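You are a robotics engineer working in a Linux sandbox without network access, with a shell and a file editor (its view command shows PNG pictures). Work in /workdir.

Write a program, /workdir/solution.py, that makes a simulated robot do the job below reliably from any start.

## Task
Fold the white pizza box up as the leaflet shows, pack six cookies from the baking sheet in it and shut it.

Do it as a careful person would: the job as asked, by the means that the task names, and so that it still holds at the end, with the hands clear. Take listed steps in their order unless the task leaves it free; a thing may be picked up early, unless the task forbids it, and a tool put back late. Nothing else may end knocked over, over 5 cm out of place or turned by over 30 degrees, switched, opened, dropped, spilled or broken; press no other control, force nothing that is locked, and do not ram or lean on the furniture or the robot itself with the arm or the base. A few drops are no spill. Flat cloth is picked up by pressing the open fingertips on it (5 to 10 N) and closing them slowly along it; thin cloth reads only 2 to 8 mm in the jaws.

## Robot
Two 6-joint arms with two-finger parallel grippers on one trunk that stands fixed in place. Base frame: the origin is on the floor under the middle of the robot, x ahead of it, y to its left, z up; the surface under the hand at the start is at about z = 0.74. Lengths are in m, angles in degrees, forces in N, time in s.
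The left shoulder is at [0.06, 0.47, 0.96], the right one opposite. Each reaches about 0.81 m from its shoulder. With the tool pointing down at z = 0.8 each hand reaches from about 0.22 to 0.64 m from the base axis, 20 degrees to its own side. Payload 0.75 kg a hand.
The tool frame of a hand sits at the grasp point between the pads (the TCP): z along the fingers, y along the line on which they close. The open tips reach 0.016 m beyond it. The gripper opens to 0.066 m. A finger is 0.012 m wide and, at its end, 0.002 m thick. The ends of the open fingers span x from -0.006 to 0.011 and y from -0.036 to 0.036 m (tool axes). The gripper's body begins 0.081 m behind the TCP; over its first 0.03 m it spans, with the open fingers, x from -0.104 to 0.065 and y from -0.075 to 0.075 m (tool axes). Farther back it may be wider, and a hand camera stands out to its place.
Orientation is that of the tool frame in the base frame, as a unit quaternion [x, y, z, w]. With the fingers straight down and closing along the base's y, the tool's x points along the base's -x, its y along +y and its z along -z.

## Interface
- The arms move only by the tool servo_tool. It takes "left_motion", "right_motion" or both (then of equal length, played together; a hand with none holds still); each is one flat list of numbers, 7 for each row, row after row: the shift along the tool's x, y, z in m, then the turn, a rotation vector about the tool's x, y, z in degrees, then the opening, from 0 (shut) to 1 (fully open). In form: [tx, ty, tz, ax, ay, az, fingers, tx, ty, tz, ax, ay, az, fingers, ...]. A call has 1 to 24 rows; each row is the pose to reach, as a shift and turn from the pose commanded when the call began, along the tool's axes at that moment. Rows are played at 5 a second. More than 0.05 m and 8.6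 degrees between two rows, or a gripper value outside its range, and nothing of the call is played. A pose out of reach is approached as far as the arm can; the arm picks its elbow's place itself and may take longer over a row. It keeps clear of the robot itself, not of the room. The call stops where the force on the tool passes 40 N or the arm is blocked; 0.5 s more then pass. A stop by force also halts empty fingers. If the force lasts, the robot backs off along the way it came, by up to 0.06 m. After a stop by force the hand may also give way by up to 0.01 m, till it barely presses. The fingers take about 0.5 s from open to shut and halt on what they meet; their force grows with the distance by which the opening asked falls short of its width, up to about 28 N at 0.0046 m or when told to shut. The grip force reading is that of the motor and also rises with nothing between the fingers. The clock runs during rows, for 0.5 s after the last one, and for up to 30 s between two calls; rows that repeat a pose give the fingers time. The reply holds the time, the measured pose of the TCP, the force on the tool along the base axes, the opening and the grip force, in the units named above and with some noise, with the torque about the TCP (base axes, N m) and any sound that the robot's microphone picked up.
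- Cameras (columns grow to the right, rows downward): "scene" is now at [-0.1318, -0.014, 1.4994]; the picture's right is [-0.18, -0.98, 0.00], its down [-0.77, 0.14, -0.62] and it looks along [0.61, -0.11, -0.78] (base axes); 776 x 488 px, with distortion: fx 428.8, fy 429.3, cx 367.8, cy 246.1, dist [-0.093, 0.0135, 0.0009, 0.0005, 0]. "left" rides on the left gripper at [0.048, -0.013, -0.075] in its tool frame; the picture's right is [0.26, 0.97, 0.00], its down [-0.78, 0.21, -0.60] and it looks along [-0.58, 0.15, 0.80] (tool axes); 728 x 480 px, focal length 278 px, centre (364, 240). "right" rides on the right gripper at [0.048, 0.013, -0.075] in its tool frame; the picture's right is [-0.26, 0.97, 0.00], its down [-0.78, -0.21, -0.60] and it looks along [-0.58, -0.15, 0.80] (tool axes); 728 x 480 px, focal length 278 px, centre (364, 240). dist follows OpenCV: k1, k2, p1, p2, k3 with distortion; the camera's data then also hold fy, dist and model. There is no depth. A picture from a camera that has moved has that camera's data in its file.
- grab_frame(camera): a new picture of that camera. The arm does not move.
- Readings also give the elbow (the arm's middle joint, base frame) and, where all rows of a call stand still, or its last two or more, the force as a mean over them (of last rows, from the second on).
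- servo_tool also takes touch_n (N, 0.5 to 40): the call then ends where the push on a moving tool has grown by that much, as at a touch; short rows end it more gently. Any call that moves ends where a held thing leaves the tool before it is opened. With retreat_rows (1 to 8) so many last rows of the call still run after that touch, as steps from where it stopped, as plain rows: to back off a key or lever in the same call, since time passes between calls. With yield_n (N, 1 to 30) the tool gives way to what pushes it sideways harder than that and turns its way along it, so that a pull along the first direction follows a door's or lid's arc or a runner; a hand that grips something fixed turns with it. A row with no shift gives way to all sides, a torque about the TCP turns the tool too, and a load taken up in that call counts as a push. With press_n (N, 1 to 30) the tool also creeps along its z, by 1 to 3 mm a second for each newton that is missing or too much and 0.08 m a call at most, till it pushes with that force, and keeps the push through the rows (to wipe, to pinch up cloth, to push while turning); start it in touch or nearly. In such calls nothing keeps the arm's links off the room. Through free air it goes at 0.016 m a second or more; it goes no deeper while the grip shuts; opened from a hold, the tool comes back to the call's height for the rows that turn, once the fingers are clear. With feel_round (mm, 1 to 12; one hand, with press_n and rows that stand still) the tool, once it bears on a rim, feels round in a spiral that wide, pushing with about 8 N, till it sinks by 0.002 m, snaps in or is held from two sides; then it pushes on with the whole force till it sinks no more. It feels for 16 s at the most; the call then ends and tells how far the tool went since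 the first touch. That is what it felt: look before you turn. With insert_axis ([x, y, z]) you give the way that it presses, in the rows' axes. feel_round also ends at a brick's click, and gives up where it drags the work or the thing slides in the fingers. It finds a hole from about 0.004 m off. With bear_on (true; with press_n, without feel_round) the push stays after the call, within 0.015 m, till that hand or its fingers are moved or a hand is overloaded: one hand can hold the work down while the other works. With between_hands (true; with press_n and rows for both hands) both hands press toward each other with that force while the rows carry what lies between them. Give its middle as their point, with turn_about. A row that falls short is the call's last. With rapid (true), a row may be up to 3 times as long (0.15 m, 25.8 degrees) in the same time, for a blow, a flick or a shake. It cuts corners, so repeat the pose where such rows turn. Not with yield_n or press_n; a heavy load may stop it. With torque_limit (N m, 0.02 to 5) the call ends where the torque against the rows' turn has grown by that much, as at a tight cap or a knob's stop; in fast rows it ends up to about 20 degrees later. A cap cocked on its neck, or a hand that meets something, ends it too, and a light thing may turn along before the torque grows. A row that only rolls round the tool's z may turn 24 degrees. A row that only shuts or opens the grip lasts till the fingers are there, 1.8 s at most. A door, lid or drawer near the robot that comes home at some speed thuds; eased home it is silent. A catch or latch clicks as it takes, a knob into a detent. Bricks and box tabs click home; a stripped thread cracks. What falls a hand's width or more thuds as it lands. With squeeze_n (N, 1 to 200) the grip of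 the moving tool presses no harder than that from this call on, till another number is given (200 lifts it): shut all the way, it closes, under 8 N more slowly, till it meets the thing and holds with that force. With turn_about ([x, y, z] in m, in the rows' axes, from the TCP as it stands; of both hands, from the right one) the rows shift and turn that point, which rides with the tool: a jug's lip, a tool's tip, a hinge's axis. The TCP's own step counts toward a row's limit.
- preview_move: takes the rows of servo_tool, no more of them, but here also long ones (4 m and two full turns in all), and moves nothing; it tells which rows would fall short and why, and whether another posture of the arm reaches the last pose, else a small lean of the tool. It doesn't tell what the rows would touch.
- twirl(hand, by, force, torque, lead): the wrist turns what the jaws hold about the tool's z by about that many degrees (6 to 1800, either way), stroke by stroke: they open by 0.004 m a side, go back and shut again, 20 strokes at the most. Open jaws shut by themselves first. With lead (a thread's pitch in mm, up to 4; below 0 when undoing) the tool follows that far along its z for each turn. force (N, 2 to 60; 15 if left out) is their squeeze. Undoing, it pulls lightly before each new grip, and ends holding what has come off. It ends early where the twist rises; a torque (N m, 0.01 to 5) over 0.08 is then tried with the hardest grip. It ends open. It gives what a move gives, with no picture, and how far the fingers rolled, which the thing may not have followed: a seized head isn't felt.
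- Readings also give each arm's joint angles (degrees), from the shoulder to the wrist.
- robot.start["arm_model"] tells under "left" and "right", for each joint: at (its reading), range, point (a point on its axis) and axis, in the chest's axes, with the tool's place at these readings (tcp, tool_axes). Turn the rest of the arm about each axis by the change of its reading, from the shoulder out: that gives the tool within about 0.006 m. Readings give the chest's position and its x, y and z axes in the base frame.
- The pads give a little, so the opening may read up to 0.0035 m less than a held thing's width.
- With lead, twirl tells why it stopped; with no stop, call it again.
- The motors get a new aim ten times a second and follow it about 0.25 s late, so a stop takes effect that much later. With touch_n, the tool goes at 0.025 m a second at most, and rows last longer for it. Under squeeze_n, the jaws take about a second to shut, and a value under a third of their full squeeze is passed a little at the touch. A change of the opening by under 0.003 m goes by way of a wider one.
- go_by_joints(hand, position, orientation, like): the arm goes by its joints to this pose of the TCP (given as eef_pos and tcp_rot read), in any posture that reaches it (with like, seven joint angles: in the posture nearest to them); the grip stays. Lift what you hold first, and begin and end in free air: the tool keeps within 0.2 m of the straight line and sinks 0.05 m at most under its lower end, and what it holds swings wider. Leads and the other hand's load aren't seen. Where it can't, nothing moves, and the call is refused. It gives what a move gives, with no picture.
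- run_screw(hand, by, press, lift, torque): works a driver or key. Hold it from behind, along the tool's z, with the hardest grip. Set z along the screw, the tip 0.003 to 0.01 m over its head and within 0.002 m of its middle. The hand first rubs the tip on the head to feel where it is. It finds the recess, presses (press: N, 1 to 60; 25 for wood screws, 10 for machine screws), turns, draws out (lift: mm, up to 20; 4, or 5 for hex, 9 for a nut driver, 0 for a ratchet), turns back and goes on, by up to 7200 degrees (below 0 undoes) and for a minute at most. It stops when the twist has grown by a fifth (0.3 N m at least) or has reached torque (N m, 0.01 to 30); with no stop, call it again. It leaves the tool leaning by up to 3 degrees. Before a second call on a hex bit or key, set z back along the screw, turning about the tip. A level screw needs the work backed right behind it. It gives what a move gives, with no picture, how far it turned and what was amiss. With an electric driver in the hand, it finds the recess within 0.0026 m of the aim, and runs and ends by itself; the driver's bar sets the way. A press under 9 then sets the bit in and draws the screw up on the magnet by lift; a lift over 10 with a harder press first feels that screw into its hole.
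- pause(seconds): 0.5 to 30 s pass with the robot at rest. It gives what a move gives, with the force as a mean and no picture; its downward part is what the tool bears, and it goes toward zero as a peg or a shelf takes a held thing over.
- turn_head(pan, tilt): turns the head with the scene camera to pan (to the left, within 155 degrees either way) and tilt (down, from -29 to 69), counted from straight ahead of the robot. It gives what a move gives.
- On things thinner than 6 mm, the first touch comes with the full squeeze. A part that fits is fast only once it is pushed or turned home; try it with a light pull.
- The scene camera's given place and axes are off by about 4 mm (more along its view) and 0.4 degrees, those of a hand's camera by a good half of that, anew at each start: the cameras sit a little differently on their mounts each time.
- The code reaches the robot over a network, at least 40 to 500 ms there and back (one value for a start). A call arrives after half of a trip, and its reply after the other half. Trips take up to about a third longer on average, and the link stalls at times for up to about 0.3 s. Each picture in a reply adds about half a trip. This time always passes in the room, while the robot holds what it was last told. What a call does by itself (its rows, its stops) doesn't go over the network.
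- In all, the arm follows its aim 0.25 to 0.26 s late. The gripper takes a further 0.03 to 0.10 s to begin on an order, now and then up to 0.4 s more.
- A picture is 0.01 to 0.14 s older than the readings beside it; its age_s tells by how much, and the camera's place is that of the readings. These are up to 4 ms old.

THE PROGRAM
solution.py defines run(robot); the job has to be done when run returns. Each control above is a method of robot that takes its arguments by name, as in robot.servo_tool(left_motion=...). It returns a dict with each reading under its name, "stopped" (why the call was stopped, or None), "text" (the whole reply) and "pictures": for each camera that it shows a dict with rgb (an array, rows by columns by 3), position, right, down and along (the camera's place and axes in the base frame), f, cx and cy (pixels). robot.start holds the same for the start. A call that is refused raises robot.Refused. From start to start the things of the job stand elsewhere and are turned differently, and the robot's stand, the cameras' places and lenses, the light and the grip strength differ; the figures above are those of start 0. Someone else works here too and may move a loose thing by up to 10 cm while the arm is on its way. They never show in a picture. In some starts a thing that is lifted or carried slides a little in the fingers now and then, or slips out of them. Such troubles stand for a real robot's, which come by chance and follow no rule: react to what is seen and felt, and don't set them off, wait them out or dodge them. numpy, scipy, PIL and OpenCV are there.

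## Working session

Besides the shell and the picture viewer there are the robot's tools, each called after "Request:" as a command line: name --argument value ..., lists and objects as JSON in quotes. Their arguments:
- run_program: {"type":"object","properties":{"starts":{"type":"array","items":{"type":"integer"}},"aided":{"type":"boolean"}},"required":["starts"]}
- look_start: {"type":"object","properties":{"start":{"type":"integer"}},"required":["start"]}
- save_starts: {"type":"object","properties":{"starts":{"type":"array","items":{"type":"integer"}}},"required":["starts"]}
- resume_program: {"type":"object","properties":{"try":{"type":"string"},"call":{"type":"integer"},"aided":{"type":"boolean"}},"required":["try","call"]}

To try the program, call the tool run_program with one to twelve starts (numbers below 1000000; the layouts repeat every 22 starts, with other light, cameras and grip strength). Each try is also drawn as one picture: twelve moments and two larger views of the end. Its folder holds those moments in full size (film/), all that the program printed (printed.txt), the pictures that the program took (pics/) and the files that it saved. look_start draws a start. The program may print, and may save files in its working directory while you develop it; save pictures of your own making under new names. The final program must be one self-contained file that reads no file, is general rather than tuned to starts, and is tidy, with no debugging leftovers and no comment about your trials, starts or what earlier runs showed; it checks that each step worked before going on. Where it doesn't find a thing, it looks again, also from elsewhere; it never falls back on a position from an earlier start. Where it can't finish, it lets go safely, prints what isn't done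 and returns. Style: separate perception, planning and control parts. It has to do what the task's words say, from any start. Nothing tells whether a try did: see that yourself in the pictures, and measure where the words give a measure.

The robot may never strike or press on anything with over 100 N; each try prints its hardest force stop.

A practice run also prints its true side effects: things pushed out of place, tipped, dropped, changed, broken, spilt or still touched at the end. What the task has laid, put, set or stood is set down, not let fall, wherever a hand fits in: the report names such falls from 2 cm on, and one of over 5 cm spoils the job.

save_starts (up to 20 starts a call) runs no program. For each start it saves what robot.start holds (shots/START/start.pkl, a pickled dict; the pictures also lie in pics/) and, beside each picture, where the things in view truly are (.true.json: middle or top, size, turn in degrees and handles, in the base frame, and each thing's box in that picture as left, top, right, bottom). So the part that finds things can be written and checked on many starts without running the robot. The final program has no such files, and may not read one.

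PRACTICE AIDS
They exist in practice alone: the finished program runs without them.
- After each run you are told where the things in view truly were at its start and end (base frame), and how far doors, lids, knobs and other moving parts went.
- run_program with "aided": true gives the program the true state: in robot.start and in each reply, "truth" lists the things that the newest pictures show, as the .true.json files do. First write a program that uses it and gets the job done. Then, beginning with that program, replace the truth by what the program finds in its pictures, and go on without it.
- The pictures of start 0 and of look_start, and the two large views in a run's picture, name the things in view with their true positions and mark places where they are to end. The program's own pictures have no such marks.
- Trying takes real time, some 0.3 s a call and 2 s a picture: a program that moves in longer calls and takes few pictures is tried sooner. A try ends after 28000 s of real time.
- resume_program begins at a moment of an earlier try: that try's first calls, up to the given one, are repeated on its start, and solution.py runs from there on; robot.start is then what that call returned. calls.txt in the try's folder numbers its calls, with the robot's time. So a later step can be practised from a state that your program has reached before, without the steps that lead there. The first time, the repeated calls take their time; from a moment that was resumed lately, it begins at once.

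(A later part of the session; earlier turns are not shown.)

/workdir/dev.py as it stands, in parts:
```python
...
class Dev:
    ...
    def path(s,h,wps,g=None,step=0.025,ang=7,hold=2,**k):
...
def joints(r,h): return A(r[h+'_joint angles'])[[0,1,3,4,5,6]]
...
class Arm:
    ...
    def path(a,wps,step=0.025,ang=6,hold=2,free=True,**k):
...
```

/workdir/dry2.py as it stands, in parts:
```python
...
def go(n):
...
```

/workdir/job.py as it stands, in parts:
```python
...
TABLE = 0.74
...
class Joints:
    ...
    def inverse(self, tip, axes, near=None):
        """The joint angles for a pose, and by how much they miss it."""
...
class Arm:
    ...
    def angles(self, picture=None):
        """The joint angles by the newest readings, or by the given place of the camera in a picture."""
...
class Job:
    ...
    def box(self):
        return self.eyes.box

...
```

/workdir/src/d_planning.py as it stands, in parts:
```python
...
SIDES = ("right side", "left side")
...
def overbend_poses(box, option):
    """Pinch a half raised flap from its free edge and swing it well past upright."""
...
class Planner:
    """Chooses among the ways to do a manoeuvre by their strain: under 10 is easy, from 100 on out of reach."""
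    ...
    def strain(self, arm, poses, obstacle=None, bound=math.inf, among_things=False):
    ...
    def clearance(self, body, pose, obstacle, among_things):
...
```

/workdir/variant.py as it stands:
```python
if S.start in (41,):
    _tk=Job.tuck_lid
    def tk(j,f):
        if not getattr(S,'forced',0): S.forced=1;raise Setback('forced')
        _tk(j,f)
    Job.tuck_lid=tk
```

```bash
cd /workdir && cat src/d_planning.py
```

```text
# ============================================================================
# Planning
# ============================================================================
# Each `..._poses(box, option)` gives the poses of one manoeuvre; the Planner picks the option and the box's place.

SENSES = (1, -1)
SIDES = ("right side", "left side")
SLOTS = [(-52, 32), (52, 32), (0, 56), (0, -6), (-52, -36), (52, -36)]      # the cookies' places in the box, mm


def upright(axes, sense):
    """Fingers down along these axes' z and closing along their x."""
    return axes @ tool_axes(-UP, vec(sense, 0, 0))


def outward(arm, point):
    return unit(vec(*(point - arm.joints.shoulder)[:2], 0))


def leaning_poses(arm, box, option):
    """Shut fingers at a point (mm on the box), leaning away from the shoulder to reach it."""
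    point, lean, yaw = option
    tip = box.at(*point)
    pose = Pose(tip, turn(cross(outward(arm, tip), UP) * lean) @ box.axes @ rot_z(yaw) @ DOWN, 0)
    return [pose] if point[2] > 5 else [shifted(pose, UP * 0.06), pose._replace(press=15)]


class Lever:
    """Lifts a flap off the table: one finger pins the card inside the crease, the other squeezes
    the flap's free edge, and the hand rolls about the pinning finger."""

    def __init__(self, box, name, option):
        self.along, self.sense = option
        self.origin, self.axes = box.hinge(name)
        self.length = PANELS[name].length * MM
        self.angle = max(box.angles[name], 0)
        self.inset = self.rise = self.twist = 0.0
        out, up = self.card(self.angle, self.length)
        self.inset = min(0.026, 0.063 + max(0, up - 0.012) * 0.12 - out)

    def card(self, angle, radius):
        """A point of the flap's underside, outward and upward from the pinning fingertip."""
        return (self.inset + radius * cos(angle) + HALF_CARD * sin(angle),
                radius * sin(angle) - HALF_CARD * (1 + cos(angle)))

    def pose(self, roll, width, above=0.0, inward=0.0):
        axes = upright(self.axes @ rot_y(-roll) @ rot_z(self.twist), self.sense)
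        pin = vec(-self.inset - inward, self.along, self.rise + above + HALF_CARD + 2 * MM * max(0, sin(roll)))
        return Pose(self.origin + self.axes @ pin + axes[:, 1] * self.sense * (width / 2 + MM), axes, width, 0,
                    -self.sense * (width / 2 + 2 * MM))

    def width_at(self, angle, roll):
        out, up = self.card(angle, np.linspace(0, self.length, 193))
        height = up * cos(roll) - out * sin(roll)
        reach = out * cos(roll) + up * sin(roll) - np.maximum(0, height - 0.012) * 0.12
        return (reach[height >= 0].max() if (height >= 0).any() else reach[-1]) - 2 * MM

    def stroke(self, first_roll, peak, most_roll):
        """Rolls of the hand and widths of the jaws that keep the edge at one spot of the finger."""
        out, up = self.card(self.angle, self.length)
        spot = max(0, up * cos(first_roll) - out * sin(first_roll)) if self.angle >= 2 else 0
        steps = []
        for angle in np.arange(self.angle, peak, 0.5):
            out, up = self.card(angle, self.length)
            roll = math.degrees(math.atan2(up, out) - math.asin(min(1, spot / math.hypot(out, up))))
            if steps and (roll > most_roll or angle - roll > 88):
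                break
            steps.append((max(roll, first_roll) + 1e-4 * len(steps), self.width_at(angle, roll), angle))
        return np.array(steps).T

    def most_roll(self, arm, width, inward):
        angles = None
        for roll in range(0, 44, 2):
            angles, miss = arm.joints.inverse(*self.pose(roll, width, 0, inward)[:2], angles)
            _, shoulder, elbow, _, wrist, _ = angles - arm.errors[:6]
            if roll > 20 and (miss > 1e-4 or not 14 < wrist < 123 or elbow < 30 or shoulder > 67):
                return roll - 2
        return 42


def lever_poses(box, option):
    first, later = (Lever(box.bent({option[0]: angle}), option[0], option[1:]) for angle in (0, 38))
    return ([first.pose(0, OPEN, 0.03), first.pose(-2.6, OPEN)._replace(press=15)]
            + [first.pose(roll, 0.055) for roll in (14, 21, 27, 33, 39)] + [later.pose(30, 0.03, 0, 4 * MM)])


def overbend_poses(box, option):
    """Pinch a half raised flap from its free edge and swing it well past upright."""
    name, start, peak, along, sense = option
    origin, axes = box.hinge(name)
    length, now = PANELS[name].length * MM, max(box.angles[name], start - 17)
    outset = 0.6 * length * (cos(now) - cos(start))

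    def pose(angle, rise, opening):
        flap = axes @ rot_y(-angle)
        return Pose(origin + axes @ vec(outset, along, rise) + flap[:, 0] * (length - 0.019),
                    tool_axes(-flap[:, 0], flap[:, 2] * sense), opening)

    grip = pose(start, length * (sin(now) - sin(start)), 0.046)
    return [backed(grip, 0.03), grip] + [pose(angle, min(i, 2) * MM, 0)
                                         for i, angle in enumerate(np.linspace(start, peak, 9)) if i]


def flatten_poses(box, option):
    """Push an upright wing over by its top edge with the shut fingers, nearly flat onto the lid."""
    name, along, yaw = option
    origin, axes = box.hinge(name)
    return [Pose(origin + axes @ vec(np.interp(angle, [90, 120, 150], [0, 3.5, 7]) * MM, along,
                                     HALF_CARD * abs(cos(angle)))
                 + (axes @ rot_y(-angle))[:, 0] * PANELS[name].length * MM, axes @ rot_z(yaw) @ DOWN, 0,
                 np.interp(angle, [85, 105, 130, 155], [5, 9, 9, 4]), 0)
            for angle in np.linspace(box.angles[name], 163, 13)]


def ear_angles(box, name):
    """An ear swings well past square; a front ear has to spring back far enough to lie against the front wall."""
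    return np.linspace(box.angles[name], 165 if "back" in name else 151, 9)


def ear_poses(box, option):
    """Pinch an ear from above and swing it in."""
    name, sense = option
    origin, axes = box.bent({PANELS[name].parent: 86}).hinge(name)
    up = axes[:, 1] * np.sign(axes[2, 1])
    ears = [axes @ rot_y(-angle) for angle in ear_angles(box, name)]
    poses = [Pose(origin + ear[:, 0] * 0.044 + up * 0.009, tool_axes(-up, ear[:, 2] * sense), 0) for ear in ears]
    return [backed(poses[0], 0.031, opening=0.035), poses[0]._replace(opening=0.035)] + poses[1:]


def wall_poses(box, option):
    """Pinch a side wall from above: `along` is toward the lid, `tip_in` and `tip_back` lean the hand."""
    name, along, sense, tip_in, tip_back = option
    origin, axes = box.hinge(name)
    toward_lid = np.sign(axes[:, 1] @ box.axes[:, 1])
    outset = 0 if tip_in else 0.028 * cos(box.angles[name])
    grip = Pose(origin + axes @ vec(outset, along * toward_lid, 0.022 if tip_in else 0.027),
                upright(axes @ rot_y(tip_in) @ rot_x(-tip_back * toward_lid), sense), 0.05,
                10 if tip_back else None)
    return [backed(grip, 0.04, press=None), grip]


def front_pose(box, point, lean, width, along, sense, sideways=0):
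    """The inner fingertip at `point` (inward and up from the front crease), the other `width` outside it."""
    origin, axes = box.hinge("front")
    tool = upright(axes @ rot_y(lean) @ rot_x(sideways), sense)
    return Pose(origin + axes @ vec(-point[0], along, point[1]) + tool[:, 1] * sense * (width / 2 + MM), tool, width)


def scoop_poses(box, option):
    """Slip one finger under the lifted front of the blank and raise it."""
    peak, along, sense = option
    points = [(-125, 30), (-122, 4), (-87, 4)] + [(-87 * cos(a) - 3 * sin(a), max(4, 87 * sin(a) - 3 * cos(a)))
                                                  for a in np.linspace(10, peak, 7)]
    poses = [front_pose(box, vec(*point) * MM, 44, -2 * MM, along, sense) for point in points]
    return [shifted(pose, -pose.axes[:, 1] * sense * 0.034, opening=OPEN) for pose in poses]


def on_inner_wall(front, bend, radius):
    """A point of the inner wall's outer face, when it is bent by `bend` against the front wall."""
    return sum(length * MM * vec(-cos(angle), sin(angle)) for length, angle in (
        (48.2, front), (6.9, front + min(bend * 0.85, 90)), (radius, front + bend), (1.5, front + bend - 90)))


# The roll of the inner wall: its bend, where the finger bears on it (mm), and the hand's lean.
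ROLL = [(0, 36, 35), (22, 35, 33), (45, 33, 30), (68, 32, 27), (90, 32, 24), (105, 31, 21), (120, 30, 18),
        (135, 29, 13), (150, 28, 7)]


def roll_poses(box, option):
    """One finger stands the front up and rolls the inner wall over, while the other comes to back the front wall.

    A wall that has been rolled before is stood up by the outer finger, so that it passes over the ears.
    The last four poses take the wall low down, where the fingers can slide its tabs over the bottom to their slots.
    """
    last_lean, along, sense, sideways = option
    front, bent = box.angles["front"], box.angles["rim"] + box.angles["inner"]

    def pose(point, lean, width):
        return front_pose(box, point, lean, width, along, sense, sideways)

    squeeze = [pose(vec(x, z) * MM, last_lean - 2, width * MM)
               for x, z, width in ((30, 20, 30), (30, 9, 30), (16, 9, 14), (8, 10, 6))]
    if bent > 150 and front > 80:
        return [pose(vec(0.035, 0.075), last_lean, 0.05), pose(vec(0.035, 0.02), last_lean, 0.05)] + squeeze
    if bent < 60:
        edge = on_inner_wall(front, bent, 47)
        poses = [pose(edge + vec(-14, -4) * MM, 40, 0.012), pose(edge + vec(-12, -18) * MM, 40, 0.012),
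                 pose(on_inner_wall(front + 4, bent, 38), 40, 0.012),
                 pose(on_inner_wall((front + 90) / 2, bent, 38), 38, 0.012)]
    else:
        poses = []
        for angle in np.linspace(front - 8, 90, 4):
            outside = 3 + 50 * cos(angle) - (50 * sin(angle) - 20) * cos(max(65, angle)) / sin(max(65, angle))
            poses.append(pose(vec(68 * cos(25) - outside, 68 * sin(25) + 20) * MM, 25, OPEN))
        point = on_inner_wall(90, bent, 31)
        poses = [backed(poses[0], 0.05), *poses, pose(point, 21, point[0] / cos(21) + 0.005)]
    for bend, radius, lean in ROLL:
        if bent < 60 or bend > min(bent, 130):
            point, lean = on_inner_wall(90, max(bend, bent), radius), max(lean, last_lean)
            tight = (point[0] + HALF_CARD) / cos(lean) + np.interp(bend, [105, 150], [14, 3]) * MM
            poses.append(pose(point, lean, 0.03 if bend < 10 else 0.06 if bend <= 90 else tight))
    return poses + squeeze


def lock_poses(box, option):
    """Press on the rim of the rolled wall, so that its tabs go home."""
    along, lean, sideways, sense = option
    origin, axes = box.hinge("front")
    pose = Pose(origin + axes @ vec(-0.006, along, 0.051),
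                axes @ rot_y(-lean) @ rot_x(sideways) @ tool_axes(-UP, vec(0, sense, 0)), 0)
    return [shifted(pose, UP * 0.02), pose._replace(press=10, lever=0)]


def cookie_poses(arm, top, option):
    lean, yaw, flip = option
    x, y, _ = outward(arm, top)
    axes = rot_z(math.degrees(math.atan2(y, x)) + yaw) @ rot_y(-lean) @ rot_z(flip) @ DOWN
    grip = Pose(top + UP * (MM - COOKIE_HEIGHT / 2) + axes[:, 2] * 0.006, axes, 0.054)
    return [shifted(grip, UP * 0.065), grip]


def tray_balls(box, cookies):
    """The tray's walls and these cookies, as points that a finger may come fairly close to."""
    line = np.linspace(-95, 95, 25)
    plan = [point for u in line for point in [(96, u), (-96, u), (u, -95), (u, -101)] + [(u, 98)] * int(abs(u) > 38)]
    points = [box.middle + np.array([(x, y, z) for x, y in plan for z in (30, 47)]) @ box.axes.T * MM]
    ring = np.radians(np.arange(0, 360, 20))
    points += [top + np.c_[np.cos(ring), np.sin(ring), np.full(18, -0.2)] * 0.021 for top in cookies]
    points = np.concatenate(points)
    return np.c_[points, np.full(len(points), -0.006)][None]


def slot_tops(box):
    return [box.at(x, y, 1.5) + UP * COOKIE_HEIGHT for x, y in SLOTS]


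def anchor_poses(box, option):
    """Hold the tray down by the front wall's rim."""
    lean, sideways, x = option
    pose = Pose(box.at(x, -99 + 5.5 * cos(lean), 49.7 + 5.5 * sin(lean)),
                box.axes @ rot_y(sideways) @ rot_x(lean) @ rot_z(-90) @ DOWN, 0)
    return [shifted(pose, UP * 0.02), pose._replace(press=10, lever=0)]


def on_lid(box, back, slope, x, reach, z):
    return box.bent({"back": back, "lid": slope - back}).point("lid", x, 150 + reach, z)


def raise_lid_poses(box, option):
    """Pinch the near wing and swing the lid up."""
    lean, sense = option
    back, first = box.angles["back"], box.angles["back"] + box.angles["lid"]
    poses = [Pose(on_lid(box, back + (slope - first) * 0.75, slope, 92, 115, 27),
                  upright(box.axes @ rot_x(np.interp(slope, [0, 45, 100], [0, lean * 0.8, lean])), sense), 0)
             for slope in np.linspace(first, lean + 50, 9)]
    return [backed(poses[0], 0.029, opening=0.04), poses[0]._replace(opening=0.04)] + poses[1:]


def sweep_stages(box):
    """The back wall's angle, the lid's slope, and how far from its crease the lid is pushed (mm).

    A lid that has been bent before is pushed near its crease, or its wings would come down on the back ears.
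    """
    back, lid = box.angles["back"], box.angles["lid"]
    if lid > 30:
        return [(angle, angle + min(72, lid + 0.3 * max(0, angle - back)), 12) for angle in np.linspace(back - 12, 89, 13)]
    return [(min(88, slope - lid), slope, np.interp(slope, [60, 125], [170, 105]))
            for slope in np.r_[np.linspace(back + lid - 5, 138, 10), 145, 152, 159]]


def sweep_poses(box, option):
    """Push the half raised lid over the tray from behind, with the shut fingers, till it stands ajar."""
    lean, yaw = option
    axes, poses = box.axes @ rot_x(-lean) @ rot_z(yaw) @ DOWN, []
    for back, slope, reach in sweep_stages(box):
        behind = 1.5 + np.interp(slope, [90, 170], [5, 2]) + 22 * math.tan(math.radians(max(0, 115 - lean - slope)))
        poses.append(Pose(on_lid(box, back, slope, -40, reach, -behind), axes, 0))
    return [shifted(poses[0], box.axes @ vec(0, 0.03, 0.02))] + poses


def backstop_poses(box, option):
    """Stand both open fingers behind the top of the back wall."""
    lean, x, yaw = option
    axes = box.axes @ rot_x(-lean) @ rot_z(yaw) @ DOWN
    return [Pose(box.at(x, y, z), axes, 0.06) for y, z in ((140, 50), (135, 33), (108, 35 + lean / 4))]


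def tuck_poses(box, option):
    """One finger bears on the lid while the other, on the flap's face, steers the flap in behind the front wall."""
    lean, sideways, x, sense = option
    axes = rot_y(sideways) @ rot_x(lean) @ tool_axes(-UP, vec(0, sense, 0))
    loose, slant = min(box.angles["flap"], 80), axes[1:, 1] * sense
    narrow = min(60, 30 * sin(loose) / (slant @ vec(sin(18), cos(18))))
    first = max(19, 180 - box.angles["back"] - box.angles["lid"])
    poses = []
    for ajar, flap, ahead, above in [(first, loose, 3, 35), (19, loose, 3, 0), (18.5, (loose + 108) / 2, 0, 0),
                                     (17, 108, 0, 0), (12, 108, 0, 0), (9, 106, 0, 0), (8.5, 106, 16, 0),
                                     (7, 106, 30, 0), (3.5, 106, 32, 0), (-0.7, 106, 32, 0)]:
        span = min(68, narrow + ahead * (ahead > 3))
        forward, top = vec(-cos(ajar), sin(ajar)), vec(sin(ajar), cos(ajar))
        face = forward * sin(flap) + top * cos(flap)
        outer = np.linalg.solve([top, face], [1.5 + 5 * abs(sin(sideways)) - span * top @ slant, 1.5])
        middle = vec(101.5, 48.5) + (192.5 + ahead) * forward + outer + above * top + span * slant / 2
        poses.append(Pose(box.at(x, *middle), box.axes @ axes, (span - 2) * MM))
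    return poses


class Plan(namedtuple("Plan", "cost arm build option")):
    def poses(self, box):
        return self.build(box, self.option)

    def body(self, box, index=-1):
        pose = self.poses(box)[index]
        return self.arm.body(self.arm.joints.inverse(pose.tip, pose.axes)[0], 0)


def gap_between(body, other):
    gaps = [np.linalg.norm(ours[:, None, :3] - theirs[:, :3], axis=2) - ours[:, None, 3] - theirs[:, 3]
            for ours, theirs in zip(body, other)]
    return min(gap.min() for gap in gaps)


def cheapest(plans):
    return min(plans, key=lambda plan: plan.cost)


class Planner:
    """Chooses among the ways to do a manoeuvre by their strain: under 10 is easy, from 100 on out of reach."""

    def __init__(self, table, left, right):
        self.table, self.left, self.right = table, left, right

    def strain(self, arm, poses, obstacle=None, bound=math.inf, among_things=False):
        postures, angles, cost = [], None, 0
        for pose in poses:
            angles, miss = arm.joints.inverse(pose.tip, pose.axes, angles)
            if miss > MM:
                return 100 + miss * 1e3
            _, shoulder, elbow, _, wrist, spin = angles - arm.errors[:6]
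            cost = max(cost, 0.02 * abs(spin) + max(0, abs(spin) - 140) + 5 * max(0, wrist - 120)
                       + 3 * (max(0, 16 - wrist) + max(0, 32 - elbow) + max(0, shoulder - 66)))
            if cost >= bound:
                return cost
            postures.append(angles)
        worst = 0
        for pose, angles in zip(poses, postures):
            body = arm.body(angles, 0.05 if pose.opening is None else pose.opening)
            worst = max(worst, -2e3 * self.clearance(body, pose, obstacle, among_things))
            if cost + worst >= bound:
                break
        return cost + worst

    def clearance(self, body, pose, obstacle, among_things):
        true = body[0]
        radius, height = true[:, 3], true[:, 2] - TABLE
        low = body[..., 2] - body[..., 3] < PLATE_TOP + 0.03
        bulk = body[..., 3] + 0.02 * (np.arange(len(true)) == BLOCK_END)
        gaps = [(height - radius)[8:].min() - 0.028,
                (body[..., 0] - bulk - PLATE_EDGE + MM)[low].min(initial=1),
                (self.table.distance("standing", true) + 0.3 * height - radius)[height < 0.3].min(initial=1) + 0.01]
        if not among_things:
            beside = np.maximum(0, self.table.distance("things", true) + 0.008)
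            gaps.append((np.hypot(beside, np.maximum(0, height - 0.022)) - radius).min())
        if pose.press:
            gaps.append(self.table.distance("edge", true[[0, 4]]).min() - 0.012)
        if obstacle is not None:
            gaps.append(gap_between(body, obstacle) - 0.012)
        return min(gaps)

    def choose(self, arm, box, build, options, obstacle=None, step=0.7, among_things=False):
        """The least strained option; each later one counts `step` more."""
        best, bound = None, math.inf
        for rank, option in enumerate(options):
            if rank * step >= bound:
                break
            cost = self.strain(arm, build(box, option), obstacle, bound - rank * step, among_things)
            if cost + rank * step < bound:
                best, bound = Plan(cost, arm, build, option), cost + rank * step
        return best

    def either_arm(self, plan_for):
        plan = plan_for(self.right)
        return plan if plan.cost < 8 else cheapest([plan, plan_for(self.left)])

    def leaning(self, arm, box, points, yaws, least=0):
        options = [(point, lean, yaw) for lean in range(least, 46, 5) for point in points for yaw in yaws]
        return self.choose(arm, box, functools.partial(leaning_poses, arm), options, step=0.2)

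    def pin(self, arm, box, y):
        return self.leaning(arm, box, [(x, y, 1.5) for x in (0, 40, -40)], (180, 0, 90, -90))

    def lever(self, box, name):
        spots = (0, 0.02, -0.02, 0.04, -0.04) + ((0.052, -0.052) if "wing" in name else (0.06, -0.06))
        options = list(itertools.product([name], spots, SENSES))
        return self.either_arm(lambda arm: self.choose(arm, box, lever_poses, options))

    def overbend(self, box, name, quick=False):
        now = box.angles[name]
        starts = {max(now, start) for start in ((66,) if quick else (58, 66, 74, 82, 90))}
        peaks = range(146 if name in SIDES else 126 if name == "flap" else 136, 115, -5)[:1 if quick else None]
        options = sorted(itertools.product([name], starts, peaks, (0, 0.03, -0.03, 0.055, -0.055), SENSES),
                         key=lambda o: 0.8 * max(0, o[1] - 17 - now) + 0.15 * o[1] - o[2] + 40 * abs(o[3]))
        return self.either_arm(lambda arm: self.choose(arm, box, overbend_poses, options, step=0.08))

    def flatten(self, box, name):
        options = list(itertools.product([name], (0, 0.03, -0.03), (0, 180)))
        return self.either_arm(lambda arm: self.choose(arm, box, flatten_poses, options))

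    def ear(self, box, name):
        def plan_for(arm):
            return self.choose(arm, box, ear_poses, [(name, sense) for sense in SENSES])
        return plan_for(self.right) if "back" in name else self.either_arm(plan_for)

    def scoop(self, box):
        """The right hand lifts the blank by a side wall, and the left scoops the front up."""
        lifts = [("right side", along, sense, tip_in, 0) for tip_in in (3, 10) for along in (0.06, 0.04)
                 for sense in SENSES]
        lift = self.choose(self.right, box, wall_poses, lifts)
        options = list(itertools.product((96, 85, 75), (0.04, 0.02), SENSES))
        return lift, self.choose(self.left, box, scoop_poses, options, lift.body(box))

    def roll(self, box, quick=False):
        """The right hand holds a side wall down, the left rolls the front, and the right then locks it."""
        def awkward(option):
            return 2.5 * option[0] - 0.3 * option[3] + 30 * (0.05 - option[1])

        options = sorted(itertools.product((0, 4, 8), (0.05, 0.02), SENSES, (0, -15, -30, -42)), key=awkward)
        holds = [self.choose(self.right, box, wall_poses, [(name, along, sense, -3, lean)])
                 for name in SIDES for along, lean in ((0.055, 25), (0.03, 20)) for sense in SENSES]
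        holds = [hold for hold in holds if hold.cost < 15] or [cheapest(holds)]
        best = None
        for rank, hold in enumerate(holds[:2] if quick else holds):
            if best is None or best[0] > 0.7 * rank + 5:
                roll = self.choose(self.left, box, roll_poses, options[:12] if quick else options, hold.body(box), 0.4)
                roll = roll._replace(cost=roll.cost + awkward(roll.option))
                lock = self.lock(box, roll.body(box))
                cost = hold.cost + roll.cost + lock.cost + 0.7 * rank
                best = (cost, hold, roll, lock) if best is None or cost < best[0] else best
        return best[1:]

    def lock(self, box, obstacle):
        options = [(along, lean, sideways, sense) for lean in (20, 30)
                   for along, sideways in ((-0.08, 25), (-0.08, 35), (-0.08, 15)) for sense in SENSES]
        return self.choose(self.right, box, lock_poses, options, obstacle)

    def cookie(self, arm, top, obstacle, leans, flips=(180, 0)):
        options = [(lean, yaw, flip) for lean in leans for yaw in (0, 20, -20, 45, -45, 70, -70, 90, -90)
                   if lean == 0 or abs(yaw) < 50 for flip in (flips if lean else (180, 0))]
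        return self.choose(arm, top, functools.partial(cookie_poses, arm), options, obstacle, 0.05, True)

    def transfer(self, ways, walls):
        """The best of these ways (a cost, an arm, a cookie and its goal), with the plans to take it and put it down."""
        best, bound = None, math.inf
        for extra, arm, top, goal in ways:
            if bound > extra + 5:
                put = self.cookie(arm, goal, walls, range(0, 36, 5))
                lean, _, flip = put.option
                take = self.cookie(arm, top, walls, range(max(0, lean - 15), lean + 16, 5), [flip] if lean else [180, 0])
                if extra + put.cost + take.cost < bound:
                    best, bound = (take, top, put, goal), extra + put.cost + take.cost
        return best

    def packing_cost(self, box):
        """How hard the first and the farthest places in the tray are for the left hand, or else for the right."""
        tops, cost = slot_tops(box), 0
        for i in (0, 2, 4):
            obstacle = tray_balls(box, tops[:i])
            by_left = self.cookie(self.left, tops[i], obstacle, range(0, 31, 10)).cost
            if by_left > 6:
                by_left = min(by_left, 4 + self.cookie(self.right, tops[i], obstacle, range(0, 31, 10)).cost)
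            cost += by_left
        return cost

    def anchor(self, box):
        return self.choose(self.left, box, anchor_poses, list(itertools.product((35, 42), (0, 15), (0, 30))))

    def raise_lid(self, box, obstacle):
        return self.choose(self.right, box, raise_lid_poses, list(itertools.product((45, 38, 30, 22), SENSES)), obstacle)

    def sweep(self, box):
        options = list(itertools.product((38, 30, 22, 15), (90, -90, 180, 0)))
        return self.choose(self.right, box, sweep_poses, options)

    def backstop(self, box, obstacle):
        options = list(itertools.product((10, 20, 30), (0, 25), (90, -90)))
        return self.choose(self.right, box, backstop_poses, options, obstacle)

    def tuck(self, box, obstacle):
        options = [(lean, sideways, x, sense) for lean, sideways in ((12, 0), (16, 0), (16, 12), (20, 12), (20, 24))
                   for x in (25, 50) for sense in SENSES]
        return self.choose(self.left, box, tuck_poses, options, obstacle, 0.3)

    def closing_cost(self, box):
        raised, ajar = box.bent({"back": 30, "lid": 4}), box.bent({"back": 90, "lid": 70})
        anchor, sweep = self.anchor(box), self.sweep(raised)
        tuck = self.tuck(ajar, sweep.body(raised))
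        plans = [anchor, self.raise_lid(box, anchor.body(box)), sweep, tuck, self.backstop(box, tuck.body(ajar, 3))]
        return sum(max(0, plan.cost - 3) for plan in plans)

    def carry(self, box, goal):
        """A grip on a side wall that works both here and at the goal."""
        def both_ends(start, option):
            return wall_poses(start, option) + wall_poses(goal, option)[::-1]

        options = [(name, along, sense, 0, 0) for along in (0, 0.03, -0.03, 0.06, -0.06)
                   for name in SIDES if box.angles[name] > 60 for sense in SENSES]
        plans = [self.either_arm(lambda arm: self.choose(arm, box, both_ends, options))] if options else []
        if goal.yaw == box.yaw and box.angles["front"] < 5 and not (plans and plans[0].cost < 8):
            plans.append(self.either_arm(lambda arm: self.drag(arm, box, goal)))
        return cheapest(plans)

    def drag(self, arm, box, goal):
        """With no wall to hold it by, the blank is slid along under the fingertips."""
        def both_ends(start, option):
            hover, down = leaning_poses(arm, start, option)
            return [hover, down, shifted(down, goal.middle - start.middle)]

        options = [((0, y, 1.5), lean, yaw) for y in (80, 50) for lean in (0, 15) for yaw in (0, 180, 90)]
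        return self.choose(arm, box, both_ends, options)

    def crowding(self, box):
        """A cost for touching other things or hanging over the table's edge."""
        origins, axes = box.frames()
        points = np.einsum("nij,nj->ni", axes[EDGE_PANEL], EDGE_POINT) + origins[EDGE_PANEL]
        room = self.table.distance("things", points[points[:, 2] < TABLE + 0.035]).min()
        support = self.table.distance("edge", np.array([box.middle, box.at(0, 120, 0)])) + vec(0, 0.015)
        return 1e3 * (max(0, 0.006 - room) + max(0, 0.075 - support.min()))

    def place(self, box, cost_at):
        """A nearby place where `cost_at` is low, with the plan to carry the box there; None if it is best left."""
        def detour(x, y, yaw):
            return 2 + 25 * math.hypot(x - box.x, y - box.y) + 0.04 * abs(yaw - box.yaw) + 0.1 * abs(yaw - 180)

        best, chosen, bound = None, box, cost_at(box) + self.crowding(box) - 5
        if bound < 8:
            return None
        turnable, tried = any(box.angles[name] > 60 for name in SIDES), set()
        places = itertools.product(np.arange(0.31, 0.5, 0.03), box.y + np.arange(-0.21, 0.22, 0.03),
                                   [box.yaw, *range(150, 211, 10)] if turnable else [box.yaw])
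        for _ in range(3):
            for cost, *place in sorted((detour(*place), *place) for place in places):
                goal, key = box.placed(*place), tuple(np.round(place, 3))
                cost += self.crowding(goal) if cost < bound else 0
                if cost >= bound or key in tried:
                    continue
                tried.add(key)
                cost += max(0, cost_at(goal) - 5)
                for slip in (0.012, -0.012):
                    if cost < bound:
                        cost += min(4, 0.3 * max(0, cost_at(box.placed(goal.x + slip, goal.y, goal.yaw)) - 5))
                if cost < bound:
                    carry = self.carry(box, goal)
                    cost += max(0, carry.cost - 5)
                    if cost < bound:
                        best, chosen, bound = carry, goal, cost
            steps = vec(-1, 0, 1)
            places = itertools.product(np.maximum(0.31, chosen.x + steps * 0.015), chosen.y + steps * 0.015,
                                       chosen.yaw + steps * 5 * turnable)
        return best
```

```bash
cd /workdir && sed -n 80,140p solution.py; cat dry2.py; cat tk rl
```

```text
wrap(Eyes,'cookies_near',None,lambda e,r,v,top,span:log('  near',len(r),*([f1((r[0]-top)*1e3),'err',near(r[0])] if r else [])))
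wrap(Eyes,'count_cookies',None,lambda e,r,v:log('  count',len(e.cookies),[f1(e.box.local(c)[:2]) for c in e.cookies if e.box.holds(c)]))
wrap(Job,'move_cookie',lambda j,t,top,p,s:log(' cookie',t.arm.hand[0],t.option,p.option,f'c{t.cost:.0f}/{p.cost:.0f}',f1(j.box.local(s)[:2])))
wrap(Job,'seat',None,lambda j,r,arm,l,*a:log(f'  seat rise {l.rise*1e3:.1f} F{arm.reading("force")[2]:.0f}'))
for n in('raise_lid','sweep_lid','tuck_lid','anchor','scoop_front','roll_front'): wrap(Job,n,lambda j,*a,n=n:log(' >',n))
_move=Arm.move
def move(a,poses,*x,**k):
    try: _move(a,poses,*x,**k)
    finally:
        if not poses: pass
        elif S.lever:
            l=S.lever;t=a.true_pose();u=t.axes[:,1]*l.sense;B,A=((t.tip+s*u*(a.width()/2+MM)-l.origin)@l.axes*1e3 for s in(-1,1));v=u@l.axes
            S.now={};ex=''
            if 0:
                S.job.link.call('grab_frame',camera=a.hand);b,ang,_=truth_box(S.job.box);ex=f'#{S.n} a{ang.get(S.name,-9):.1f} d{((b.middle-S.job.box.middle)@l.axes)[0]*1e3:.0f}'
            log(f'    L w{a.width()*1e3:.1f} t{np.degrees(np.arcsin(v[2])):.1f} B{f1(B[::2],1)} A{f1(A[::2],1)} F{f1(a.reading("force")@l.axes)} g{a.reading("grip_force"):.0f}',ex)
        elif S.film:
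            S.now={};S.job.link.call('grab_frame',camera='scene');n=S.n
            if S.film>1: S.job.link.call('grab_frame',camera='left')
            b,ang,t=truth_box(S.job.box)
            log(f'   #{n}',a.hand[0],f1(b.local(a.true_pose().tip)),'e',f1((b.local(a.true_pose().tip)-b.local(poses[-1].tip))),'F',f1(a.reading('force')@b.axes),f'w{a.width()*1e3:.0f}',f'({b.x*1e3:.0f},{b.y*1e3:.0f},{b.yaw:.0f})',' '.join(f'{SN[n]}={ang[n]:.0f}' for n in S.watch if n in ang))
Arm.move=move
S.lever=None
_stroke=Job.stroke
def stroke(j,arm,l,name):
    S.lever=l if l.angle<3 else None;S.name=name
    try: _stroke(j,arm,l,name)
    finally: S.lever=None
Job.stroke=stroke
def film(n,*w): S.film=n;S.watch=w
LID='back','lid','flap','left wing','right wing'
wrap(Job,'sweep_lid',lambda j:film(1,*LID));wrap(Job,'tuck_lid',lambda j,f:film(2,*LID));wrap(Job,'stand_clear',lambda j:film(0));wrap(Job,'park',lambda j,a:film(0))
wrap(Job,'pinch',None,lambda j,r,*a:film(2,'front','rim','inner','left side','right side','right front ear','left front ear') if any(f.name=='roll_front' for f in traceback.extract_stack()) else 0)
def rolls(j):
    S.rolls+=1
    if S.rolls>3: raise TimeoutError('dev abort: rolls')
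wrap(Job,'roll_front',rolls,lambda j,r:film(0))
wrap(Job,'__init__',None,lambda j,r,*a:setattr(S,'job',j))
def say(s): log('!!',s);print(s)
job.print=say
def run(robot):
    m=re.search(r'start(\d+)',os.getcwd());S.start=int(m.group(1)) if m else None
    if S.start is None:
        d={int(f.split('/')[-2]):np.abs(np.array(pickle.load(open(f,'rb'))['right_eef_pos'])-robot.start['right_eef_pos']).sum() for f in glob.glob('/workdir/shots/*/start.pkl')};S.start=min(d,key=d.get)
    log(os.getcwd(),S.start)
    for t in robot.start.get('truth') or []:
        if t['name']=='white pizza box': S.now['b']=t
    exec(open('/workdir/variant.py').read(),globals())
    t0=time.process_time()
    try: job.run(robot)
    except Exception: log(traceback.format_exc());print(traceback.format_exc()[-600:])
    log('end cpu',round(time.process_time()-t0),'calls',S.n)
import sys,inspect;sys.path.insert(0,'/workdir')
from pt import *
import job
SN={v:k for k,v in SH.items()};OUT=[]
def move(a,poses,step=.03,swing=7,hold=1,**k):
    r=a.rows_for(poses,step,swing);x=r[-1];a.parked=False;a.commanded=x[:2];a.opening,a.aimed,a.drift,a.press,a.lever=x[2:];T[0]+=.2*(len(r)+hold)+.9
T=[0];rd=Arm.angles
Arm.move=move;Arm.angles=lambda a:a.aimed if hasattr(a,'aimed') else rd(a);Arm.width=lambda a:.066 if not hasattr(a,'opening') else .049 if a.opening>.03 else .008 if inspect.currentframe().f_back.f_back.f_code.co_name=='squeeze_front' else .002
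def shut(a,s=200,o=0.): a.move([a.aim()._replace(opening=o)]);return a.width()
Arm.shut=shut;Link.call=lambda *a,**k:0;Eyes.hand_view=lambda *a:[None];Eyes.cookies_near=lambda e,v,top,s:[top];Eyes.count_cookies=lambda *a:0
Eyes.look=lambda e,*a,**k:Sighting(e.box,[None,None],{},1);Eyes.sight=lambda e,arm:e.calibrations[arm].sights.append(0);Calibration.tap=lambda c,h:c.taps.append(0)
def after(name,fx):
    f=getattr(Job,name)
    def g(j,*a): r=f(j,*a);fx(j,*a);return r
    setattr(Job,name,g)
def bend(j,**k): j.eyes.box=j.box.bent({SH.get(n,n):v for n,v in k.items()})
after('stroke',lambda j,arm,l,n:bend(j,**{n:6 if l.angle<3 else 26 if l.angle<12 else .6*(l.stroke(-1.7,125,l.most_roll(arm,.035,.003))[2][-1]-14)}))
after('overbend',lambda j,p,n:(OUT.append(f'p{p.option[2]}'),bend(j,**{n:.565*p.option[2]})));after('flatten',lambda j,n:bend(j,**{n:95}));after('scoop_front',lambda j:bend(j,fw=43))
Job.check_flap=lambda j:0;Job.press_front_home=lambda j,d:(j.right.move([d]),setattr(j.link,"clicks",2),True)[2]
lg=Arm.let_go
def let_go(a,*x):
    lg(a,*x);f=inspect.currentframe().f_back
    if 'swung' in f.f_locals: bend(f.f_locals['self'],**{f.f_locals['name']:87})
Arm.let_go=let_go
def mc(j,take,top,put,slot): j.eyes.cookies=[c for c in j.eyes.cookies if c is not top]+[slot];OUT.append(f'{"c" if j.box.holds(slot) else "S"}{take.arm.hand[0]}{take.option[0]}/{put.option[0]}'+(f'!{take.cost:.0f}/{put.cost:.0f}' if max(take.cost,put.cost)>10 else ''))
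after('move_cookie',mc)
ap=Job.approach
def approach(j,plan,*a,**k):
    n=getattr(plan.build,'__name__','pin').replace('_poses','')
    if n!='both_ends' and(plan.cost>10 or plan.arm is j.left and n in('lever','overbend','ear','flatten')): OUT.append(f'{n}{plan.arm.hand[0].upper()}'+(f'!{plan.cost:.0f}' if plan.cost>10 else ''))
    return ap(j,plan,*a,**k)
Job.approach=approach
ar=Job.arrange
def arrange(j,c):
    b=j.box;ar(j,c)
    if j.box is not b:
        OUT.append(f'({j.box.x*1e3:.0f},{j.box.y*1e3:.0f},{j.box.yaw:.0f})')
    if j.planner.crowding(j.box)>8: OUT.append(f'crowd!{j.planner.crowding(j.box):.0f}')
Job.arrange=arrange
pe=Job.persist
def persist(j,what,done,act,tries,*a):
    w=what.replace('folding the ','').rsplit(' ',1)[0]
    if w in SN or what[:4] in('shut','pack') or 'front wall' in what: OUT.append(SN.get(w,what[:4] if what[0]!='f' else 'fw'))
    if what[:4]=='shut': OUT.append(f'{j.planner.closing_cost(j.box):.0f}')
    pe(j,what,done,act,min(tries,10),*a)
Job.persist=persist
job.print=lambda s:OUT.append('['+s[-32:]+']') if s[:4]!='Done' and '['+s[-32:]+']' not in OUT[-3:] else 0
tk=Job.tuck_lid
def tuck(j,f): p=j.planner.tuck(j.box,j.right.body());b=j.planner.backstop(j.box,p.body(j.box,3));OUT.append(f'tuck{p.option}c{p.cost:.0f} bs{b.option}c{b.cost:.0f}'.replace(', ',','));tk(j,f)
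Job.tuck_lid=tuck
rf=Job.roll_front
def roll(j): h,r,l=j.planner.roll(j.box);OUT.append(f'roll{r.option}c{h.cost:.0f}/{r.cost:.0f}/{l.cost:.0f}'.replace(', ',','));rf(j)
Job.roll_front=roll
def go(n):
    st=pickle.load(open(f'/workdir/shots/{n}/start.pkl','rb'));TT=[t for cam in('scene','left','right') for t in json.load(open(f'/workdir/shots/{n}/pics/000_{cam}.true.json'))['things']];B=[t for t in TT if t['name']=='white pizza box'][0]
    st['left_force']=st['right_force']=[0,0,20]
    def find(e):
        c=st['pictures']['scene'];v=View(c,*nominal(c),(.004,.4));e.box=Box(*B['centre'][:2],B['yaw']%360);fit_box([v],e.box,{},vec(12,8,5,3,2,1,1)*MM,play=(1e-4,1e-4,.1));e.white=card_colour(v,e.box)
        e.cookies=[np.array(c)+UP*.008 for c in {tuple(t['centre']) for t in TT if t['name']=='cookie'}];e.table.update(v,e.box,e.white,np.zeros((0,4)),e.cookies);OUT.append(f'({e.box.x*1e3:.0f},{e.box.y*1e3:.0f},{e.box.yaw:.0f})');return True
    Eyes.find_blank=find
    class Rb: start=st
    OUT.clear();T[0]=0;t0=time.time();job.run(Rb);print(n,f'{time.time()-t0:.0f}s/{T[0]:.0f}s',' '.join(OUT),flush=True)
if __name__=='__main__':
    for n in sys.argv[1:]: go(n)
#!/bin/bash
f=/workdir/runs/$1/log.txt; t=$(grep -n "> tuck_lid" $f | sed -n ${2:-1}p | cut -d: -f1); echo "== $1"; tail -n +$t $f | head -${3:-24} | sed -E 's/stopped in //; s/; the commanded.*//; s/\([0-9]+,(-?[0-9]+),[0-9]+\) /y\1 /; s/ [rl]lw=[0-9]+//g; s/ +/ /g; s/\|.*//; s/^ ?[0-9]+ //' | grep -v "> tuck" | cut -c1-100
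#!/bin/bash
# rl RUN_start nth nlines
f=/workdir/runs/$1/log.txt; t=$(grep -n "> roll_front" $f | sed -n ${2:-1}p | cut -d: -f1); echo "== $1"; tail -n +$t $f | head -${3:-40} | grep -v "look#\|plan wall\|shut r" | sed -E 's/stopped in //; s/\(the readings.*//; s/; the commanded.*//; s/\([0-9]+,-?[0-9]+,[0-9]+\) //; s/ ls=[0-9]+//; s/ rs=[0-9]+//; s/ +/ /g' | cut -c1-110
```

```bash
cd /workdir && cat > /tmp/ob.py <<'E'
import sys;sys.path.insert(0,'/workdir')
import dry2
from dry2 import *
ob=Planner.overbend
def o(p,box,name,quick=False):
    r=ob(p,box,name,quick)
    if not quick and name in SIDES:
        print(name,round(box.x,3),round(box.y,3),round(box.yaw),box.angles[name],r.option,r.cost)
        for peak in (146,141,136):
            cs=[(p.strain(r.arm,overbend_poses(box,(name,r.option[1],peak,al,s))),al,s) for al in (0,.03,-.03,.055,-.055) for s in (1,-1)]
            c,al,s=min(cs);ps=overbend_poses(box,(name,r.option[1],peak,al,s));a=None
            for q in ps: a,_=r.arm.joints.inverse(q.tip,q.axes,a)
            body=r.arm.body(a,0);t=body[0];h=t[:,2]-TABLE-t[:,3]
            print('  ',peak,round(c,1),al,s,np.round(a),'clear',round(p.clearance(body,ps[-1],None,False)*1e3,1),'low',np.round(h[8:].min()*1e3),h[8:].argmin()+8)
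        if box.angles[name]>70 and name=='left side' : raise SystemExit
    return r
Planner.overbend=o
go(sys.argv[1])
E
python3 /tmp/ob.py 9 | head -40; diff /tmp/src_065/d_planning.py src/d_planning.py
```

```text
left side 0.368 -0.261 191 62.58 ('left side', np.float64(62.58), 136, 0.03, 1) 1.4515891000314687
   146 31.9 0.03 1 [  48.   35.  130. -135.   45.   78.] clear -15.2 low 13.0 11
   141 6.3 0.03 1 [  47.   32.  129. -131.   37.   72.] clear -2.4 low 26.0 11
   136 1.5 0.03 1 [  45.   30.  127. -124.   29.   64.] clear 10.0 low 38.0 11
left side 0.368 -0.261 191 76.83999999999999 ('left side', 76.83999999999999, 136, 0.03, 1) 1.4353453343983813
   146 31.9 0.055 1 [  52.   36.  127. -129.   44.   74.] clear -15.2 low 13.0 11
   141 6.3 0.055 1 [  50.   33.  126. -124.   37.   68.] clear -2.4 low 26.0 11
   136 1.4 0.055 1 [  49.   31.  124. -117.   30.   58.] clear 10.0 low 38.0 11
193,196c193,195
<         for angle in np.linspace(front - 12, 90, 4):
<             gap = 3 + 20 * max(0, sin(65 - angle))
<             outer = 28 * vec(-cos(angle), sin(angle)) - gap * vec(sin(angle), cos(angle))
<             poses.append(pose((outer + 68 * vec(cos(25), sin(25))) * MM, 25, OPEN))
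---
>         for angle in np.linspace(front - 8, 90, 4):
>             outside = 3 + 50 * cos(angle) - (50 * sin(angle) - 20) * cos(max(65, angle)) / sin(max(65, angle))
>             poses.append(pose(vec(68 * cos(25) - outside, 68 * sin(25) + 20) * MM, 25, OPEN))
198c197
<         poses = [shifted(poses[0], UP * 0.045), *poses, pose(point, 21, point[0] / cos(21) + 0.005)]
---
>         poses = [backed(poses[0], 0.05), *poses, pose(point, 21, point[0] / cos(21) + 0.005)]
200c199
<         if bent < 60 or bend > bent:
---
>         if bent < 60 or bend > min(bent, 130):
296c295
<     first = max(18, 180 - box.angles["back"] - box.angles["lid"])
---
>     first = max(19, 180 - box.angles["back"] - box.angles["lid"])
298,299c297,298
<     for ajar, flap, ahead, above in [(first, loose, 3, 35), (18, loose, 3, 0), (17, (loose + 108) / 2, 0, 0),
<                                      (15.5, 108, 0, 0), (12, 108, 0, 0), (9, 106, 0, 0), (8.5, 106, 16, 0),
---
>     for ajar, flap, ahead, above in [(first, loose, 3, 35), (19, loose, 3, 0), (18.5, (loose + 108) / 2, 0, 0),
>                                      (17, 108, 0, 0), (12, 108, 0, 0), (9, 106, 0, 0), (8.5, 106, 16, 0),
402c401
<         peaks = range(141 if name in SIDES else 136, 115, -5)[:1 if quick else None]
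---
>         peaks = range(146 if name in SIDES else 126 if name == "flap" else 136, 115, -5)[:1 if quick else None]
```

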